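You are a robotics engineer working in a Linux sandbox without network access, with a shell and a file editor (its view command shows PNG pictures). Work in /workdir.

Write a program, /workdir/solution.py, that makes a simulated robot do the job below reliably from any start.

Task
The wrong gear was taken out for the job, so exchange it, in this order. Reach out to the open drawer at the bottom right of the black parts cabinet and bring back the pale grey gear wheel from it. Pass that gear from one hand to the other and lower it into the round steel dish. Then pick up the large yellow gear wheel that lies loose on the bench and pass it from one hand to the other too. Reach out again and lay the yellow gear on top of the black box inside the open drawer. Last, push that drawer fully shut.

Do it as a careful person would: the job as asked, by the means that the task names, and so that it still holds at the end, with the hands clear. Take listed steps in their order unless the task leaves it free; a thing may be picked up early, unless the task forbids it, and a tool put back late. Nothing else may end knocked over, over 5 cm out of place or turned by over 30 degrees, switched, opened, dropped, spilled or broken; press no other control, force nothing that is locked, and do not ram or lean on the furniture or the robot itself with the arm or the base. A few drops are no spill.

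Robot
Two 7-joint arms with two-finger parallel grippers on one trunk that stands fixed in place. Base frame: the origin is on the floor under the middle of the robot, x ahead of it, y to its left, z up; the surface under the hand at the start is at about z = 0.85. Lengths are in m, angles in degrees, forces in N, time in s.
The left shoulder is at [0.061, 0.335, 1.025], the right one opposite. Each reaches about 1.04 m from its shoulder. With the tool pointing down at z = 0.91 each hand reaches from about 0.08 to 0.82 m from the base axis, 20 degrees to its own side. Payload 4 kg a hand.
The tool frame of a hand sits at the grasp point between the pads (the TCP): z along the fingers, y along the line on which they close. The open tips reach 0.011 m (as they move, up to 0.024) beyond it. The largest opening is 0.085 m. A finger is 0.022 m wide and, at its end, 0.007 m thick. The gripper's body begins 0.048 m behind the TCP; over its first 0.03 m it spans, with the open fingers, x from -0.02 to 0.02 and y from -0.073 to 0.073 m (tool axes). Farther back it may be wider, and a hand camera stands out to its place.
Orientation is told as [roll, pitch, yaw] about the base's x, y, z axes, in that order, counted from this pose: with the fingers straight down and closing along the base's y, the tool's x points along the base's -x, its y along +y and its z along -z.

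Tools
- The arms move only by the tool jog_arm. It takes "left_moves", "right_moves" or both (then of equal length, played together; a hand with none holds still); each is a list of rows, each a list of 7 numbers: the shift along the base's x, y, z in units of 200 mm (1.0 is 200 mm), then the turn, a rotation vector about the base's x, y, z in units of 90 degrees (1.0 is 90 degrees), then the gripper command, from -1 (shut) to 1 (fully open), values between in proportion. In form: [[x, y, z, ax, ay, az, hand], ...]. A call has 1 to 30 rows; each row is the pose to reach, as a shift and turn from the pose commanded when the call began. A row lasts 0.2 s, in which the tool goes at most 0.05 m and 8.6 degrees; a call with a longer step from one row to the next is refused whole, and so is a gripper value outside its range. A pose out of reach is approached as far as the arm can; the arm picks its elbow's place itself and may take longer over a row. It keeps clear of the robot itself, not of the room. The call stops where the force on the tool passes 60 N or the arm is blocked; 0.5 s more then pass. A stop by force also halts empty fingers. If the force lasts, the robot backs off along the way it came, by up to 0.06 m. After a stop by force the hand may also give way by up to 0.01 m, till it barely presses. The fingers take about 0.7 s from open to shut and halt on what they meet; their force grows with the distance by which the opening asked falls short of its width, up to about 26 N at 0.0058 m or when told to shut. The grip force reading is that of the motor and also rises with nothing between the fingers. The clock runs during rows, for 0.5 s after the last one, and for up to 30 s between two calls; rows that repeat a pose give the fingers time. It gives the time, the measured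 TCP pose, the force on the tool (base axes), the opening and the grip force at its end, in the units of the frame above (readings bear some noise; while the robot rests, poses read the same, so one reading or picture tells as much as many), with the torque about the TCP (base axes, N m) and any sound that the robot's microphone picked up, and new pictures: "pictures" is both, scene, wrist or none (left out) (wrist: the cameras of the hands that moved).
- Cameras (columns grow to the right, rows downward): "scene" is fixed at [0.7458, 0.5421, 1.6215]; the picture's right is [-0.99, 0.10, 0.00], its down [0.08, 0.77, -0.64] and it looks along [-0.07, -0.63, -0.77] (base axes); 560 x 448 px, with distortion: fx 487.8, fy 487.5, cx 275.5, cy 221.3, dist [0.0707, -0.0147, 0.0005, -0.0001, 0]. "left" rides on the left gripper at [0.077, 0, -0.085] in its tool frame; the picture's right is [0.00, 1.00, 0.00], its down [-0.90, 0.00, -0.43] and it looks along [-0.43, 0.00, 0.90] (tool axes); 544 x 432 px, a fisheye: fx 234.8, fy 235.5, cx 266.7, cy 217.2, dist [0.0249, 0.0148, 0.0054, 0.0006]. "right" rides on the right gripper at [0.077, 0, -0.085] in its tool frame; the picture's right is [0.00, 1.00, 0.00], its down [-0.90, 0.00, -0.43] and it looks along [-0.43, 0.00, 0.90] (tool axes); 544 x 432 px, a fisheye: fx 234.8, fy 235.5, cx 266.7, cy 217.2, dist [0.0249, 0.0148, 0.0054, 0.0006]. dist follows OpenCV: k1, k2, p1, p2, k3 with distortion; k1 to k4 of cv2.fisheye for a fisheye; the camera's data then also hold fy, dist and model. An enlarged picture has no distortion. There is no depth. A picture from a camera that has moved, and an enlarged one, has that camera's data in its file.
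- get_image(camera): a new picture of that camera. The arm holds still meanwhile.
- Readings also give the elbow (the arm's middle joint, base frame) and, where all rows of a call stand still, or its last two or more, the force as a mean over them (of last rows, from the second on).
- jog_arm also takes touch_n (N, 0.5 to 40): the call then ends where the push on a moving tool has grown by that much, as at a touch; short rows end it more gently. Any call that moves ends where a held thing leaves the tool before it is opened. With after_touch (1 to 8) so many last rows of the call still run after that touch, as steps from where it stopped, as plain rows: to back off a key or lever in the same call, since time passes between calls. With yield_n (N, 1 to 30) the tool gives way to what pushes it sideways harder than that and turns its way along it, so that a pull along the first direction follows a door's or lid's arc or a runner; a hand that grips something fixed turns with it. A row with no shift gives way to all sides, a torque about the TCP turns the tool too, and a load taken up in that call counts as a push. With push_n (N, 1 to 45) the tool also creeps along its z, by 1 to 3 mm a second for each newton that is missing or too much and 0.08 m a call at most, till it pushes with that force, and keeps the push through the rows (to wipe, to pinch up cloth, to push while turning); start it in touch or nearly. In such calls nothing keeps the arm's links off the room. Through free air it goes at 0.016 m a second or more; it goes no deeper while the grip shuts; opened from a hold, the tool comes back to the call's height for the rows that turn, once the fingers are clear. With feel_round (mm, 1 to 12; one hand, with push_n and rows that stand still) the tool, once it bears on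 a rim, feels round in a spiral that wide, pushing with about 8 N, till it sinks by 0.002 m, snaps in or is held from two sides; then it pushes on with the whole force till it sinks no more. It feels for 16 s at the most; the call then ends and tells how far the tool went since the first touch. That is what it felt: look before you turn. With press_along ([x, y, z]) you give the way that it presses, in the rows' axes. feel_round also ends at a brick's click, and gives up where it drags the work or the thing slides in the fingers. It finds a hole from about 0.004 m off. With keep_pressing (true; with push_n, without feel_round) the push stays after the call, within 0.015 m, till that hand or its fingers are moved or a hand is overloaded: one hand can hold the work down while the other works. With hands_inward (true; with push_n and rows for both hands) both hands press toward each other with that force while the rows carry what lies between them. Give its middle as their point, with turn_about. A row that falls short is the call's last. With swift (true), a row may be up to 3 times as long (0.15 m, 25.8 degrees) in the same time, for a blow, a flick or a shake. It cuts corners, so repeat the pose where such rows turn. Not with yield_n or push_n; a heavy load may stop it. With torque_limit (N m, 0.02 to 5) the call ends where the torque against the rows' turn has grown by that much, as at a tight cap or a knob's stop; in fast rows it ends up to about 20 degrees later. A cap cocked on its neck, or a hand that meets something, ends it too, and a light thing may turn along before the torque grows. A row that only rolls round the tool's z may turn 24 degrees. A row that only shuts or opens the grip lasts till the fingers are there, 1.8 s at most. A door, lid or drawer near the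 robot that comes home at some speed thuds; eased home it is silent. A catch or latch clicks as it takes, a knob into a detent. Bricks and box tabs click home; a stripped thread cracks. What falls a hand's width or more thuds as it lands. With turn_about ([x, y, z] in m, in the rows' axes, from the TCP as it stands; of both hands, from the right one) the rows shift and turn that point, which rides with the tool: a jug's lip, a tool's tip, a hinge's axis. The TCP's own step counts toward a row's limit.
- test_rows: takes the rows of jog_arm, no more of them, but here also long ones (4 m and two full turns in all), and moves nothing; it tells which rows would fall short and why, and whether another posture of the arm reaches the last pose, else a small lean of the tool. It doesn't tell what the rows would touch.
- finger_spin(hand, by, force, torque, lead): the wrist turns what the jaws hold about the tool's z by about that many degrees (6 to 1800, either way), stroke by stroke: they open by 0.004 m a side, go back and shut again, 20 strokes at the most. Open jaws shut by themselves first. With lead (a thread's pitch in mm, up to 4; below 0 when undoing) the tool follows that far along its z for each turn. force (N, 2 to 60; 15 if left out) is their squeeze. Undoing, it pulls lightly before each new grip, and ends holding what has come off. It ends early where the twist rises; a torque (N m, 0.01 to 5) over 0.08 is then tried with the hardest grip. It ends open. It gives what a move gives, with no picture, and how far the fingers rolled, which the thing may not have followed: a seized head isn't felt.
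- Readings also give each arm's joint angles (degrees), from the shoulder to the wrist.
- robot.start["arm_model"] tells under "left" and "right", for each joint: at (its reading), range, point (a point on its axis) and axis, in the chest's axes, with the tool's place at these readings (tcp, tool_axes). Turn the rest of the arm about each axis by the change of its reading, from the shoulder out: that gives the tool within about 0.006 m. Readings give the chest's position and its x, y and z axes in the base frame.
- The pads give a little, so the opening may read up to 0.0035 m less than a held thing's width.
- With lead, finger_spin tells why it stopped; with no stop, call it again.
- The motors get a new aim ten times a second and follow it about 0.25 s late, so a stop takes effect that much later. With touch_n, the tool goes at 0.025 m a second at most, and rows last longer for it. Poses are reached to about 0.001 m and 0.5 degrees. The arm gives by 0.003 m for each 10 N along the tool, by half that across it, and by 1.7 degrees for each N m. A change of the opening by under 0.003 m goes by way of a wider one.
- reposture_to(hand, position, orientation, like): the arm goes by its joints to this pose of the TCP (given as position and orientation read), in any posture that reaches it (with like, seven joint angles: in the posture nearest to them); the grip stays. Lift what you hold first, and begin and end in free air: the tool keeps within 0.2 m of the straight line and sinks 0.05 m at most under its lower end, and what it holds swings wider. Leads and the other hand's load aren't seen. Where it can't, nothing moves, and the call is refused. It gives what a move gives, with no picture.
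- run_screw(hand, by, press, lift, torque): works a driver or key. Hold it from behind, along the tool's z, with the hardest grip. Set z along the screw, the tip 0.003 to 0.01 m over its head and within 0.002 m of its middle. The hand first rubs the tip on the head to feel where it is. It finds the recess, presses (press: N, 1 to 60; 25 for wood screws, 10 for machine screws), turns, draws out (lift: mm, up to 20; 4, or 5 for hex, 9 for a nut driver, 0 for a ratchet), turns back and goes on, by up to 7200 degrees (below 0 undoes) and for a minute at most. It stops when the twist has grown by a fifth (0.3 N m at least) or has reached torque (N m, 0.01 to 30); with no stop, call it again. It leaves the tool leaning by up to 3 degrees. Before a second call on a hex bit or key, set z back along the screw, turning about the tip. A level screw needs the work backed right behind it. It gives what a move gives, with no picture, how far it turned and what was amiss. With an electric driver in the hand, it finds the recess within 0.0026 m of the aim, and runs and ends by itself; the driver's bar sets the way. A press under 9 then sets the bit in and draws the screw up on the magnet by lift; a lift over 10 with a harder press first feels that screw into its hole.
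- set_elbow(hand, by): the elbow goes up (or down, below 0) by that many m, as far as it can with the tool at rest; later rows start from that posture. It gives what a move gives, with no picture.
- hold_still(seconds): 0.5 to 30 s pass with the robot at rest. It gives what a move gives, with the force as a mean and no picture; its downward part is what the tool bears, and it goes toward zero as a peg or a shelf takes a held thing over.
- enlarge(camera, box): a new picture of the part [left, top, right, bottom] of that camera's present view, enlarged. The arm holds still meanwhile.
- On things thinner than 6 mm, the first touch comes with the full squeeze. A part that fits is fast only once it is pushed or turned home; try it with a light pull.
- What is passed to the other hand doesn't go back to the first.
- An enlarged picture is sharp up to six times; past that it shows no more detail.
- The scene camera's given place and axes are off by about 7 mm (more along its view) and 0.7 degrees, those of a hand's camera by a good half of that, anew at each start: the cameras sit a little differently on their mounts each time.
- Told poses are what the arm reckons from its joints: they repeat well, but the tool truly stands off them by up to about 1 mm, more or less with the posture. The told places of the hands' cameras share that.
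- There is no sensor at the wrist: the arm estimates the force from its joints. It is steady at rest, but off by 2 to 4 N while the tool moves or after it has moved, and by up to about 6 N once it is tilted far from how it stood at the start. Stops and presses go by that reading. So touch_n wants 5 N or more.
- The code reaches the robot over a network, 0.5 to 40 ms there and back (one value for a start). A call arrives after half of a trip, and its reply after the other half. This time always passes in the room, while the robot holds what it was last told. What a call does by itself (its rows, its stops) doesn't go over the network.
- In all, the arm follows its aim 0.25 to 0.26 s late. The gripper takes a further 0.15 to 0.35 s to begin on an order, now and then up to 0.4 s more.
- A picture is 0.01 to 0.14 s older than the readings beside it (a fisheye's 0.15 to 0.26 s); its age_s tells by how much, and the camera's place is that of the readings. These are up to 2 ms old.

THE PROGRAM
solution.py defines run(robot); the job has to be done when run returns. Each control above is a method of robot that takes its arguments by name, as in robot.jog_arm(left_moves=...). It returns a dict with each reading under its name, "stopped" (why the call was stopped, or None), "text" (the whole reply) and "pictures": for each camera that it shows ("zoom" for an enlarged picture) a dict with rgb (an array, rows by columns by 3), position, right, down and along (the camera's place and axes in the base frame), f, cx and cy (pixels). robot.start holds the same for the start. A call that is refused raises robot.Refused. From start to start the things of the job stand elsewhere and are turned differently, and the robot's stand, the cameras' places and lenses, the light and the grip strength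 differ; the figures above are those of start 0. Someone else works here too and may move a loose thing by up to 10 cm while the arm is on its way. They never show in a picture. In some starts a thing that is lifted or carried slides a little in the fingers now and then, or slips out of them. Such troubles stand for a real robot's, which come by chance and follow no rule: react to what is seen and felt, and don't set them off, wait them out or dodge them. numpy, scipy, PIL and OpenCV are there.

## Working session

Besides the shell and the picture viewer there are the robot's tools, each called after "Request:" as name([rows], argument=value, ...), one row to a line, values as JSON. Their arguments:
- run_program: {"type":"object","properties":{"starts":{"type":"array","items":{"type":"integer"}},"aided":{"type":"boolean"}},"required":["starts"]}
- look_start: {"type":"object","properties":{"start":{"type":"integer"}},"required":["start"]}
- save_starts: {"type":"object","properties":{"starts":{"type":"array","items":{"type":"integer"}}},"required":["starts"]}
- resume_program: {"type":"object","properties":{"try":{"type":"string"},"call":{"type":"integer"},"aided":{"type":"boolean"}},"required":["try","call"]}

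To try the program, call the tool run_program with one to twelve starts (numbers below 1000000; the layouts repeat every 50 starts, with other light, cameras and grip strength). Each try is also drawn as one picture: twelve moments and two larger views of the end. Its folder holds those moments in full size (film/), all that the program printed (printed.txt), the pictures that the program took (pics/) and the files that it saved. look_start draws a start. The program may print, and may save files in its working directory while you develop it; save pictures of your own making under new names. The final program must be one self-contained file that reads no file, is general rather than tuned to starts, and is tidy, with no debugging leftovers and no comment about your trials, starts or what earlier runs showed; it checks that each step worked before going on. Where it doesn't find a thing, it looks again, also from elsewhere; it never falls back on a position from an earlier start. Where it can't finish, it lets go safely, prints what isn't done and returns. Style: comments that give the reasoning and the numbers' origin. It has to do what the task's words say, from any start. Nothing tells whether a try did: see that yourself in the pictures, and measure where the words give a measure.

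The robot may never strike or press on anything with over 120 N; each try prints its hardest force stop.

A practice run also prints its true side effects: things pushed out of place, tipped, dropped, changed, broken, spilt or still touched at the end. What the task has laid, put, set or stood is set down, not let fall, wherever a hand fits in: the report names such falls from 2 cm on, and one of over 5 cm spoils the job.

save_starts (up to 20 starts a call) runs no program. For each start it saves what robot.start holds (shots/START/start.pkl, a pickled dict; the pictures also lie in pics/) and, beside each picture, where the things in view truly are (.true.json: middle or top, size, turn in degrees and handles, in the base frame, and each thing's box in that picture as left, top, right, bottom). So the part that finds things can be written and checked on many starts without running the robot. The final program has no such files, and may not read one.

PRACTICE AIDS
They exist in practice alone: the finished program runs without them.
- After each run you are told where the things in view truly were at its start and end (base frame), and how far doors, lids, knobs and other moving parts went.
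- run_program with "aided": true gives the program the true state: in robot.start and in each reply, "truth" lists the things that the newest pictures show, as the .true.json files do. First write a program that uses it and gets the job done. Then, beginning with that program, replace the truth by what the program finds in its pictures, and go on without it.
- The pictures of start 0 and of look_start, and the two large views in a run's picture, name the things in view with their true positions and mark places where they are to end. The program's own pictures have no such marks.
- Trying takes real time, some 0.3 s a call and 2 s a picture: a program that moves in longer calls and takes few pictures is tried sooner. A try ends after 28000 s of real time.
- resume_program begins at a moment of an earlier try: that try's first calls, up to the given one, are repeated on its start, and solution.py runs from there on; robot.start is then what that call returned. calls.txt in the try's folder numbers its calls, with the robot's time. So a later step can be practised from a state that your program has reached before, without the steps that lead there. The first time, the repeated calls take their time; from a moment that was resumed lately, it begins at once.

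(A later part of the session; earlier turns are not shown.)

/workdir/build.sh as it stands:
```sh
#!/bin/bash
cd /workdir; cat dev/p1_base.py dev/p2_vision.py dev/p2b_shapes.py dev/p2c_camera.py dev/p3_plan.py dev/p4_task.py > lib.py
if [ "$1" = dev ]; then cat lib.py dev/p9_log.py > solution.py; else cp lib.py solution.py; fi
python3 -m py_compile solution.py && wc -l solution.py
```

Request:
run_program(starts=[77,46,51,65,71,95,141,100], aided=true)

```text
start 77: the program ran to its end; ended at 401 s after 251 calls; force stops 0; side effects: none; picture: runs/036_start77/film.png
truly, at the start (base frame, m): large gear wheel middle [0.823, 0.119, 0.903], turned -90.0 degrees; parts dish middle [0.419, 0.151, 0.867], turned -169.0 degrees; large gear wheel middle [0.706, -0.093, 0.855], turned -107.0 degrees; project box middle [0.827, 0.121, 0.886], turned -90.0 degrees; bottom-row far-right drawer middle [0.853, 0.121, 0.889], slid to 0.115 (shut 0.0, open 0.118)
truly, at the end (base frame, m): large gear wheel middle [0.419, 0.152, 0.859], turned -79.0 degrees; parts dish middle [0.419, 0.151, 0.867], turned -169.0 degrees; large gear wheel middle [0.947, 0.121, 0.903], turned -12.0 degrees; project box middle [0.941, 0.121, 0.886], turned -90.0 degrees; bottom-row far-right drawer middle [0.968, 0.121, 0.889], slid to -0.0 (shut 0.0, open 0.118); sweep button middle [0.537, 0.658, 0.883], slid to -0.0 (shut 0.0, open 0.003); servo tester switch middle [0.537, 0.694, 0.882], turned to -12.0 degrees (shut -12.0, open 12.0); servo angle dial middle [0.541, 0.738, 0.889], turned to -0.0 degrees (shut -90.0, open 90.0); battery pack middle [0.591, 0.662, 0.896], turned -90.0 degrees; servo tester middle [0.565, 0.7, 0.884], turned -90.0 degrees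; servo horn middle [0.599, 0.728, 0.921], turned to -0.0 degrees (shut -92.0, open 92.0)
truly, parts that move: bottom-row far-right drawer slides from 0 (shut) to 118 (open) mm: 115 at the start, -0 to 115 on the way, -0 at the end; sweep button slides from 0 (shut) to 3 (open) mm: -0 at the start, -0 to -0 on the way, -0 at the end; servo tester switch turns from -12 (shut) to 12 (open) degrees: -12 at the start, -12 to -12 on the way, -12 at the end; servo angle dial turns from -90 (shut) to 90 (open) degrees: -0 at the start, -0 to -0 on the way, -0 at the end; servo horn turns from -92 (shut) to 92 (open) degrees: -0 at the start, -0 to -0 on the way, -0 at the end; fifth-lowest-row far-right drawer slides from 0 (shut) to 118 (open) mm: 4 at the start, 4 to 4 on the way, 4 at the end; fourth-lowest-row far-right drawer slides from 0 (shut) to 118 (open) mm: 0 at the start, 0 to 0 on the way, 0 at the end; motors drawer slides from 0 (shut) to 118 (open) mm: 0 at the start, 0 to 0 on the way, 0 at the end
Looking again: the grey gear slipped from the left hand.
The gears are exchanged and the drawer is shut.

start 46: the program ran to its end; ended at 327 s after 186 calls; force stops 0; side effects: none; picture: runs/036_start46/film.png
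truly, at the start (base frame, m): large gear wheel middle [0.773, -0.031, 0.903], turned -90.0 degrees; parts dish middle [0.331, 0.391, 0.867], turned -81.0 degrees; large gear wheel middle [0.557, -0.293, 0.855], turned -65.0 degrees; project box middle [0.777, -0.029, 0.886], turned -90.0 degrees; bottom-row far-right drawer middle [0.803, -0.029, 0.889], slid to 0.115 (shut 0.0, open 0.118); sweep button middle [0.487, 0.508, 0.883], slid to -0.0 (shut 0.0, open 0.003); battery pack middle [0.541, 0.512, 0.896], turned -90.0 degrees; servo tester switch middle [0.487, 0.544, 0.882], turned to -12.0 degrees (shut -12.0, open 12.0)
truly, at the end (base frame, m): large gear wheel middle [0.331, 0.392, 0.859], turned 100.0 degrees; parts dish middle [0.331, 0.391, 0.867], turned -81.0 degrees; large gear wheel middle [0.892, -0.03, 0.903], turned 24.0 degrees; project box middle [0.891, -0.029, 0.886], turned -90.0 degrees; bottom-row far-right drawer middle [0.918, -0.029, 0.889], slid to -0.0 (shut 0.0, open 0.118); servo tester switch middle [0.487, 0.544, 0.882], turned to -12.0 degrees (shut -12.0, open 12.0); servo angle dial middle [0.491, 0.588, 0.889], turned to -0.0 degrees (shut -90.0, open 90.0); sweep button middle [0.487, 0.508, 0.883], slid to -0.0 (shut 0.0, open 0.003); servo tester middle [0.515, 0.55, 0.884], turned -90.0 degrees; servo horn middle [0.549, 0.578, 0.921], turned to -0.0 degrees (shut -92.0, open 92.0); battery pack middle [0.541, 0.512, 0.896], turned -90.0 degrees; practice board middle [0.52, 0.69, 0.858], turned -86.0 degrees; flux brush middle [0.488, 0.825, 0.866], turned -32.0 degrees; jumper wire middle [0.52, 0.779, 0.852], turned -15.0 degrees; three-way terminal block middle [0.578, 0.715, 0.857], turned -62.0 degrees;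 alcohol dispenser dish middle [0.5, 0.9, 0.95], slid to -0.0 (shut 0.0, open 0.007)
truly, parts that move: bottom-row far-right drawer slides from 0 (shut) to 118 (open) mm: 115 at the start, -0 to 115.1 on the way, -0 at the end; sweep button slides from 0 (shut) to 3 (open) mm: -0 at the start, -0 to -0 on the way, -0 at the end; servo tester switch turns from -12 (shut) to 12 (open) degrees: -12 at the start, -12 to -12 on the way, -12 at the end; servo horn turns from -92 (shut) to 92 (open) degrees: -0 at the start, -0 to -0 on the way, -0 at the end; servo angle dial turns from -90 (shut) to 90 (open) degrees: -0 at the start, -0 to -0 on the way, -0 at the end; fifth-lowest-row far-right drawer slides from 0 (shut) to 118 (open) mm: 4 at the start, 4 to 4 on the way, 4 at the end; fourth-lowest-row far-right drawer slides from 0 (shut) to 118 (open) mm: 0 at the start, 0 to 0 on the way, 0 at the end; fifth-lowest-row fourth-from-left drawer slides from 0 (shut) to 118 (open) mm: 0 at the start, 0 to 0 on the way, 0 at the end
The gears are exchanged and the drawer is shut.

start 51: the program ran to its end; ended at 409 s after 238 calls; force stops 0; side effects: none; picture: runs/036_start51/film.png
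truly, at the start (base frame, m): large gear wheel middle [0.773, -0.031, 0.903], turned -90.0 degrees; parts dish middle [0.266, 0.305, 0.867], turned -15.0 degrees; large gear wheel middle [0.502, -0.075, 0.855], turned 123.0 degrees; project box middle [0.777, -0.029, 0.886], turned -90.0 degrees; bottom-row far-right drawer middle [0.803, -0.029, 0.889], slid to 0.115 (shut 0.0, open 0.118); sweep button middle [0.487, 0.508, 0.883], slid to -0.0 (shut 0.0, open 0.003); battery pack middle [0.541, 0.512, 0.896], turned -90.0 degrees; servo tester switch middle [0.487, 0.544, 0.882], turned to -12.0 degrees (shut -12.0, open 12.0); servo horn middle [0.549, 0.578, 0.921], turned to -0.0 degrees (shut -92.0, open 92.0); servo tester middle [0.515, 0.55, 0.884], turned -90.0 degrees; servo angle dial middle [0.491, 0.588, 0.889], turned to -0.0 degrees (shut -90.0, open 90.0)
truly, at the end (base frame, m): large gear wheel middle [0.266, 0.306, 0.859], turned 98.0 degrees; parts dish middle [0.266, 0.305, 0.867], turned -15.0 degrees; large gear wheel middle [0.891, -0.03, 0.903], turned -144.0 degrees; project box middle [0.891, -0.029, 0.886], turned -90.0 degrees; bottom-row far-right drawer middle [0.918, -0.029, 0.889], slid to -0.0 (shut 0.0, open 0.118); servo tester switch middle [0.487, 0.544, 0.882], turned to -12.0 degrees (shut -12.0, open 12.0); servo angle dial middle [0.491, 0.588, 0.889], turned to -0.0 degrees (shut -90.0, open 90.0); sweep button middle [0.487, 0.508, 0.883], slid to -0.0 (shut 0.0, open 0.003); servo tester middle [0.515, 0.55, 0.884], turned -90.0 degrees; servo horn middle [0.549, 0.578, 0.921], turned to -0.0 degrees (shut -92.0, open 92.0); battery pack middle [0.541, 0.512, 0.896], turned -90.0 degrees; practice board middle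 [0.52, 0.69, 0.858], turned -86.0 degrees; flux brush middle [0.488, 0.825, 0.866], turned -32.0 degrees; jumper wire middle [0.519, 0.779, 0.852], turned -15.0 degrees; three-way terminal block middle [0.578, 0.715, 0.857], turned -62.0 degrees; alcohol dispenser dish middle [0.5, 0.9, 0.95], slid to -0.0 (shut 0.0, open 0.007)
truly, parts that move: bottom-row far-right drawer slides from 0 (shut) to 118 (open) mm: 115 at the start, -0 to 115.1 on the way, -0 at the end; sweep button slides from 0 (shut) to 3 (open) mm: -0 at the start, -0 to -0 on the way, -0 at the end; servo tester switch turns from -12 (shut) to 12 (open) degrees: -12 at the start, -12 to -12 on the way, -12 at the end; servo horn turns from -92 (shut) to 92 (open) degrees: -0 at the start, -0 to -0 on the way, -0 at the end; servo angle dial turns from -90 (shut) to 90 (open) degrees: -0 at the start, -0 to -0 on the way, -0 at the end; fifth-lowest-row far-right drawer slides from 0 (shut) to 118 (open) mm: 4 at the start, 4 to 4 on the way, 4 at the end; fourth-lowest-row far-right drawer slides from 0 (shut) to 118 (open) mm: 0 at the start, 0 to 0 on the way, 0 at the end; motors drawer slides from 0 (shut) to 118 (open) mm: 0 at the start, 0 to 0 on the way, 0 at the end
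Looking again: the yellow gear isn't where it was seen.
Looking again: the yellow gear slipped from the left hand.
The gears are exchanged and the drawer is shut.

start 65: the program ran to its end; ended at 346 s after 201 calls; force stops 0; side effects: none; picture: runs/036_start65/film.png
truly, at the start (base frame, m): large gear wheel middle [0.823, 0.019, 0.903], turned -90.0 degrees; parts dish middle [0.433, 0.424, 0.867], turned -132.0 degrees; large gear wheel middle [0.685, -0.098, 0.855], turned -114.0 degrees; project box middle [0.827, 0.021, 0.886], turned -90.0 degrees; bottom-row far-right drawer middle [0.853, 0.021, 0.889], slid to 0.115 (shut 0.0, open 0.118)
truly, at the end (base frame, m): large gear wheel middle [0.434, 0.426, 0.859], turned 60.0 degrees; parts dish middle [0.433, 0.424, 0.867], turned -132.0 degrees; large gear wheel middle [0.946, 0.021, 0.903], turned -25.0 degrees; project box middle [0.942, 0.021, 0.886], turned -90.0 degrees; bottom-row far-right drawer middle [0.969, 0.021, 0.889], slid to 0.0 (shut 0.0, open 0.118); sweep button middle [0.537, 0.558, 0.883], slid to -0.0 (shut 0.0, open 0.003); servo tester switch middle [0.537, 0.594, 0.882], turned to -12.0 degrees (shut -12.0, open 12.0); servo angle dial middle [0.541, 0.638, 0.889], turned to -0.0 degrees (shut -90.0, open 90.0); servo tester middle [0.565, 0.6, 0.884], turned -90.0 degrees; battery pack middle [0.591, 0.562, 0.896], turned -90.0 degrees; servo horn middle [0.599, 0.628, 0.921], turned to -0.0 degrees (shut -92.0, open 92.0); practice board middle [0.57, 0.74, 0.858], turned -86.0 degrees
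truly, parts that move: bottom-row far-right drawer slides from 0 (shut) to 118 (open) mm: 115 at the start, 0 to 115 on the way, 0 at the end; sweep button slides from 0 (shut) to 3 (open) mm: -0 at the start, -0 to -0 on the way, -0 at the end; servo tester switch turns from -12 (shut) to 12 (open) degrees: -12 at the start, -12 to -12 on the way, -12 at the end; servo angle dial turns from -90 (shut) to 90 (open) degrees: -0 at the start, -0 to -0 on the way, -0 at the end; servo horn turns from -92 (shut) to 92 (open) degrees: -0 at the start, -0 to -0 on the way, -0 at the end; fifth-lowest-row far-right drawer slides from 0 (shut) to 118 (open) mm: 4 at the start, 4 to 4 on the way, 4 at the end; fourth-lowest-row far-right drawer slides from 0 (shut) to 118 (open) mm: 0 at the start, 0 to 0 on the way, 0 at the end; motors drawer slides from 0 (shut) to 118 (open) mm: 0 at the start, 0 to 0 on the way, 0 at the end
The gears are exchanged and the drawer is shut.

start 71: the program ran to its end; ended at 322 s after 187 calls; force stops 0; side effects: none; picture: runs/036_start71/film.png
truly, at the start (base frame, m): large gear wheel middle [0.773, -0.031, 0.903], turned -90.0 degrees; parts dish middle [0.354, 0.156, 0.867], turned -96.0 degrees; large gear wheel middle [0.489, -0.145, 0.855], turned -91.0 degrees; project box middle [0.777, -0.029, 0.886], turned -90.0 degrees; bottom-row far-right drawer middle [0.803, -0.029, 0.889], slid to 0.115 (shut 0.0, open 0.118); sweep button middle [0.487, 0.508, 0.883], slid to -0.0 (shut 0.0, open 0.003); battery pack middle [0.541, 0.512, 0.896], turned -90.0 degrees; servo tester switch middle [0.487, 0.544, 0.882], turned to -12.0 degrees (shut -12.0, open 12.0); servo tester middle [0.515, 0.55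, 0.884], turned -90.0 degrees; servo horn middle [0.549, 0.578, 0.921], turned to -0.0 degrees (shut -92.0, open 92.0)
truly, at the end (base frame, m): large gear wheel middle [0.354, 0.157, 0.859], turned 85.0 degrees; parts dish middle [0.354, 0.156, 0.867], turned -96.0 degrees; large gear wheel middle [0.892, -0.03, 0.903], turned 0.0 degrees; project box middle [0.891, -0.029, 0.886], turned -90.0 degrees; bottom-row far-right drawer middle [0.918, -0.029, 0.889], slid to -0.0 (shut 0.0, open 0.118); servo tester switch middle [0.487, 0.544, 0.882], turned to -12.0 degrees (shut -12.0, open 12.0); servo angle dial middle [0.491, 0.588, 0.889], turned to -0.0 degrees (shut -90.0, open 90.0); sweep button middle [0.487, 0.508, 0.883], slid to -0.0 (shut 0.0, open 0.003); servo tester middle [0.515, 0.55, 0.884], turned -90.0 degrees; servo horn middle [0.549, 0.578, 0.921], turned to -0.0 degrees (shut -92.0, open 92.0); battery pack middle [0.541, 0.512, 0.896], turned -90.0 degrees; practice board middle [0.52, 0.69, 0.858], turned -86.0 degrees; jumper wire middle [0.479, 0.751, 0.852], turned -55.0 degrees; flux brush middle [0.488, 0.825, 0.866], turned -32.0 degrees; jumper wire middle [0.52, 0.779, 0.852], turned -15.0 degrees; three-way terminal block middle [0.578, 0.715, 0.857], turned -62.0 degrees
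truly, parts that move: bottom-row far-right drawer slides from 0 (shut) to 118 (open) mm: 115 at the start, -0 to 115 on the way, -0 at the end; sweep button slides from 0 (shut) to 3 (open) mm: -0 at the start, -0 to -0 on the way, -0 at the end; servo tester switch turns from -12 (shut) to 12 (open) degrees: -12 at the start, -12 to -12 on the way, -12 at the end; servo horn turns from -92 (shut) to 92 (open) degrees: -0 at the start, -0 to -0 on the way, -0 at the end; servo angle dial turns from -90 (shut) to 90 (open) degrees: -0 at the start, -0 to -0 on the way, -0 at the end; fifth-lowest-row far-right drawer slides from 0 (shut) to 118 (open) mm: 4 at the start, 4 to 4 on the way, 4 at the end; fourth-lowest-row far-right drawer slides from 0 (shut) to 118 (open) mm: 0 at the start, 0 to 0 on the way, 0 at the end; motors drawer slides from 0 (shut) to 118 (open) mm: 0 at the start, 0 to 0 on the way, 0 at the end
The gears are exchanged and the drawer is shut.

start 95: the program ran to its end; ended at 349 s after 201 calls; force stops 0; side effects: none; picture: runs/036_start95/film.png
truly, at the start (base frame, m): large gear wheel middle [0.923, -0.081, 0.903], turned -90.0 degrees; parts dish middle [0.45, 0.349, 0.867], turned 155.0 degrees; large gear wheel middle [0.713, -0.303, 0.855], turned -59.0 degrees; project box middle [0.927, -0.079, 0.886], turned -90.0 degrees; bottom-row far-right drawer middle [0.953, -0.079, 0.889], slid to 0.115 (shut 0.0, open 0.118)
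truly, at the end (base frame, m): large gear wheel middle [0.45, 0.35, 0.859], turned 100.0 degrees; parts dish middle [0.45, 0.349, 0.867], turned 156.0 degrees; large gear wheel middle [1.048, -0.079, 0.903], turned -123.0 degrees; project box middle [1.042, -0.08, 0.886], turned -90.0 degrees; bottom-row far-right drawer middle [1.068, -0.079, 0.889], slid to -0.0 (shut 0.0, open 0.118); servo angle dial middle [0.641, 0.538, 0.889], turned to -0.0 degrees (shut -90.0, open 90.0); servo tester switch middle [0.637, 0.494, 0.882], turned to -12.0 degrees (shut -12.0, open 12.0); sweep button middle [0.637, 0.458, 0.883], slid to -0.0 (shut 0.0, open 0.003)
truly, parts that move: bottom-row far-right drawer slides from 0 (shut) to 118 (open) mm: 115 at the start, -0 to 115 on the way, -0 at the end; sweep button slides from 0 (shut) to 3 (open) mm: -0 at the start, -0 to -0 on the way, -0 at the end; servo tester switch turns from -12 (shut) to 12 (open) degrees: -12 at the start, -12 to -12 on the way, -12 at the end; servo angle dial turns from -90 (shut) to 90 (open) degrees: -0 at the start, -0 to -0 on the way, -0 at the end; servo horn turns from -92 (shut) to 92 (open) degrees: -0 at the start, -0 to -0 on the way, -0 at the end; fourth-lowest-row far-right drawer slides from 0 (shut) to 118 (open) mm: 0 at the start, 0 to 0 on the way, 0 at the end; fifth-lowest-row far-right drawer slides from 0 (shut) to 118 (open) mm: 4 at the start, 4 to 4 on the way, 4 at the end; third-lowest-row far-right drawer slides from 0 (shut) to 118 (open) mm: 0 at the start, 0 to 0 on the way, 0 at the end
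The gears are exchanged and the drawer is shut.

start 141: the program ran to its end; ended at 339 s after 195 calls; force stops 0; side effects: none; picture: runs/036_start141/film.png
truly, at the start (base frame, m): large gear wheel middle [0.873, -0.131, 0.903], turned -90.0 degrees; parts dish middle [0.346, 0.182, 0.867], turned 14.0 degrees; large gear wheel middle [0.588, -0.269, 0.855], turned 66.0 degrees; project box middle [0.877, -0.129, 0.886], turned -90.0 degrees; bottom-row far-right drawer middle [0.903, -0.129, 0.889], slid to 0.115 (shut 0.0, open 0.118); sweep button middle [0.587, 0.408, 0.883], slid to -0.0 (shut 0.0, open 0.003); battery pack middle [0.641, 0.412, 0.896], turned -90.0 degrees; servo tester switch middle [0.587, 0.444, 0.882], turned to -12.0 degrees (shut -12.0, open 12.0); servo tester middle [0.615, 0.45, 0.884], turned -90.0 degrees
truly, at the end (base frame, m): large gear wheel middle [0.344, 0.183, 0.859], turned 89.0 degrees; parts dish middle [0.345, 0.182, 0.867], turned 14.0 degrees; large gear wheel middle [0.992, -0.129, 0.903], turned -18.0 degrees; project box middle [0.991, -0.129, 0.886], turned -90.0 degrees; bottom-row far-right drawer middle [1.019, -0.129, 0.889], slid to 0.0 (shut 0.0, open 0.118); servo angle dial middle [0.591, 0.488, 0.889], turned to -0.0 degrees (shut -90.0, open 90.0); servo tester switch middle [0.587, 0.444, 0.882], turned to -12.0 degrees (shut -12.0, open 12.0); sweep button middle [0.587, 0.408, 0.883], slid to -0.0 (shut 0.0, open 0.003); servo tester middle [0.615, 0.45, 0.884], turned -90.0 degrees; servo horn middle [0.649, 0.478, 0.921], turned to -0.0 degrees (shut -92.0, open 92.0); battery pack middle [0.641, 0.412, 0.896], turned -90.0 degrees
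truly, parts that move: bottom-row far-right drawer slides from 0 (shut) to 118 (open) mm: 115 at the start, -0 to 115 on the way, 0 at the end; sweep button slides from 0 (shut) to 3 (open) mm: -0 at the start, -0 to -0 on the way, -0 at the end; servo tester switch turns from -12 (shut) to 12 (open) degrees: -12 at the start, -12 to -12 on the way, -12 at the end; servo angle dial turns from -90 (shut) to 90 (open) degrees: -0 at the start, -0 to -0 on the way, -0 at the end; servo horn turns from -92 (shut) to 92 (open) degrees: -0 at the start, -0 to -0 on the way, -0 at the end; alcohol dispenser dish slides from 0 (shut) to 7 (open) mm: -0 at the start, -0 to -0 on the way, -0 at the end; fourth-lowest-row far-right drawer slides from 0 (shut) to 118 (open) mm: 0 at the start, 0 to 0 on the way, 0 at the end; fifth-lowest-row far-right drawer slides from 0 (shut) to 118 (open) mm: 4 at the start, 4 to 4 on the way, 4 at the end
The gears are exchanged and the drawer is shut.

start 100: the program ran to its end; ended at 342 s after 206 calls; force stops 0; side effects: none; picture: runs/036_start100/film.png
truly, at the start (base frame, m): large gear wheel middle [0.923, 0.019, 0.903], turned -90.0 degrees; parts dish middle [0.76, 0.13, 0.867], turned -121.0 degrees; large gear wheel middle [0.81, -0.076, 0.855], turned -84.0 degrees; project box middle [0.927, 0.021, 0.886], turned -90.0 degrees; bottom-row far-right drawer middle [0.953, 0.021, 0.889], slid to 0.115 (shut 0.0, open 0.118)
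truly, at the end (base frame, m): large gear wheel middle [0.76, 0.13, 0.859], turned 20.0 degrees; parts dish middle [0.76, 0.13, 0.867], turned -122.0 degrees; large gear wheel middle [1.046, 0.019, 0.903], turned 3.0 degrees; project box middle [1.041, 0.021, 0.886], turned -90.0 degrees; bottom-row far-right drawer middle [1.069, 0.021, 0.889], slid to 0.0 (shut 0.0, open 0.118); sweep button middle [0.637, 0.558, 0.883], slid to -0.0 (shut 0.0, open 0.003); servo tester switch middle [0.637, 0.594, 0.882], turned to -12.0 degrees (shut -12.0, open 12.0); servo angle dial middle [0.641, 0.638, 0.889], turned to -0.0 degrees (shut -90.0, open 90.0)
truly, parts that move: bottom-row far-right drawer slides from 0 (shut) to 118 (open) mm: 115 at the start, -0 to 117.6 on the way, 0 at the end; sweep button slides from 0 (shut) to 3 (open) mm: -0 at the start, -0 to -0 on the way, -0 at the end; servo tester switch turns from -12 (shut) to 12 (open) degrees: -12 at the start, -12 to -12 on the way, -12 at the end; servo angle dial turns from -90 (shut) to 90 (open) degrees: -0 at the start, -0 to -0 on the way, -0 at the end; servo horn turns from -92 (shut) to 92 (open) degrees: -0 at the start, -0 to -0 on the way, -0 at the end; fourth-lowest-row far-right drawer slides from 0 (shut) to 118 (open) mm: 0 at the start, 0 to 0 on the way, 0 at the end; fifth-lowest-row far-right drawer slides from 0 (shut) to 118 (open) mm: 4 at the start, 4 to 4 on the way, 4 at the end; third-lowest-row far-right drawer slides from 0 (shut) to 118 (open) mm: 0 at the start, 0 to 0 on the way, 0 at the end
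The gears are exchanged and the drawer is shut.
```

```bash
cd /workdir && grep -c "REFUSED" runs/036*/trace.txt | tr '\n' ' '; ./build.sh && cp solution.py cand_B.py && diff good_032.py solution.py
```

```text
runs/036_start100/trace.txt:0 runs/036_start141/trace.txt:0 runs/036_start46/trace.txt:0 runs/036_start51/trace.txt:0 runs/036_start65/trace.txt:0 runs/036_start71/trace.txt:0 runs/036_start77/trace.txt:0 runs/036_start95/trace.txt:0 1355 solution.py
33a34
> BENCH_FRONT = -0.58             # the bench's near edge in that frame
280c281
<     def travel(self, goal, depth=0):
---
>     def travel(self, goal, depth=0, waypoint=False):
284a286
>         A mere waypoint is left out if the robot finds no way to it.
294,295c296,297
<             self.travel(straight, depth + 1)
<             self.travel(goal, depth + 1)
---
>             self.travel(straight, depth + 1, waypoint=True)
>             self.travel(goal, depth + 1, waypoint)
302c304,305
<             self.go(goal)
---
>             if not waypoint:
>                 self.go(goal)
307a311,326
>     def carry(self, goal):
>         """A long move in which a held gear is steeper than 60 degrees only while it turns on the spot.
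> 
>         Should it slip, a level gear stays where it lands, but one on edge that is under way rolls on.
>         """
>         if self.holding:
>             steep, level = sorted((self.aim, goal), key=lambda pose: abs((pose @ self.hold)[2, 2]))
>             if abs((steep @ self.hold)[2, 2]) < 0.5:
>                 # The wrist swings outwards in the turn, so a stretched arm turns a little way off the spot.
>                 for share in (1, 0.85, 0.7, 0.55, 0.4):
>                     via = shifted(level, share * ((steep - level) @ self.hold)[:3, 3])
>                     if self.stretch(via) < EASY_REACH - 0.03 and self.posture(via) is not None:
>                         self.travel(via, waypoint=True)
>                         break
>         self.travel(goal)
> 
810a830,831
>         Within 15 cm of the bench's near edge the hand rather hovers beside the spot, on its inner
>         side, than further out, where a gear that slips would fall to the floor.
812c833,834
<         stances = []
---
>         stances, inside = [], self.bare_spot()
>         front = min(self.drawer[0, 3] + BENCH_FRONT + 0.15, spot[0])
817c839,840
<             stances.append(Stance(cost, pose, grip, lean))
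---
>             hover = self.hovering(pose)[:3, 3]
>             stances.append(Stance(cost + 700 * max(0, front - hover[0]) + 10 * apart(hover, inside), pose, grip, lean))
863c886
<         The bench is clear for 0.5 m in front of the drawer and 0.3 m to either side.
---
>         The bench is clear from the drawer to its near edge and for 0.3 m to either side.
1031c1054
<         arm.travel(self.layout.hovering(stance.pose))
---
>         arm.carry(self.layout.hovering(stance.pose))
1197c1220
<         giver.travel(meeting @ np.linalg.inv(giver.hold))
---
>         giver.carry(meeting @ np.linalg.inv(giver.hold))
```

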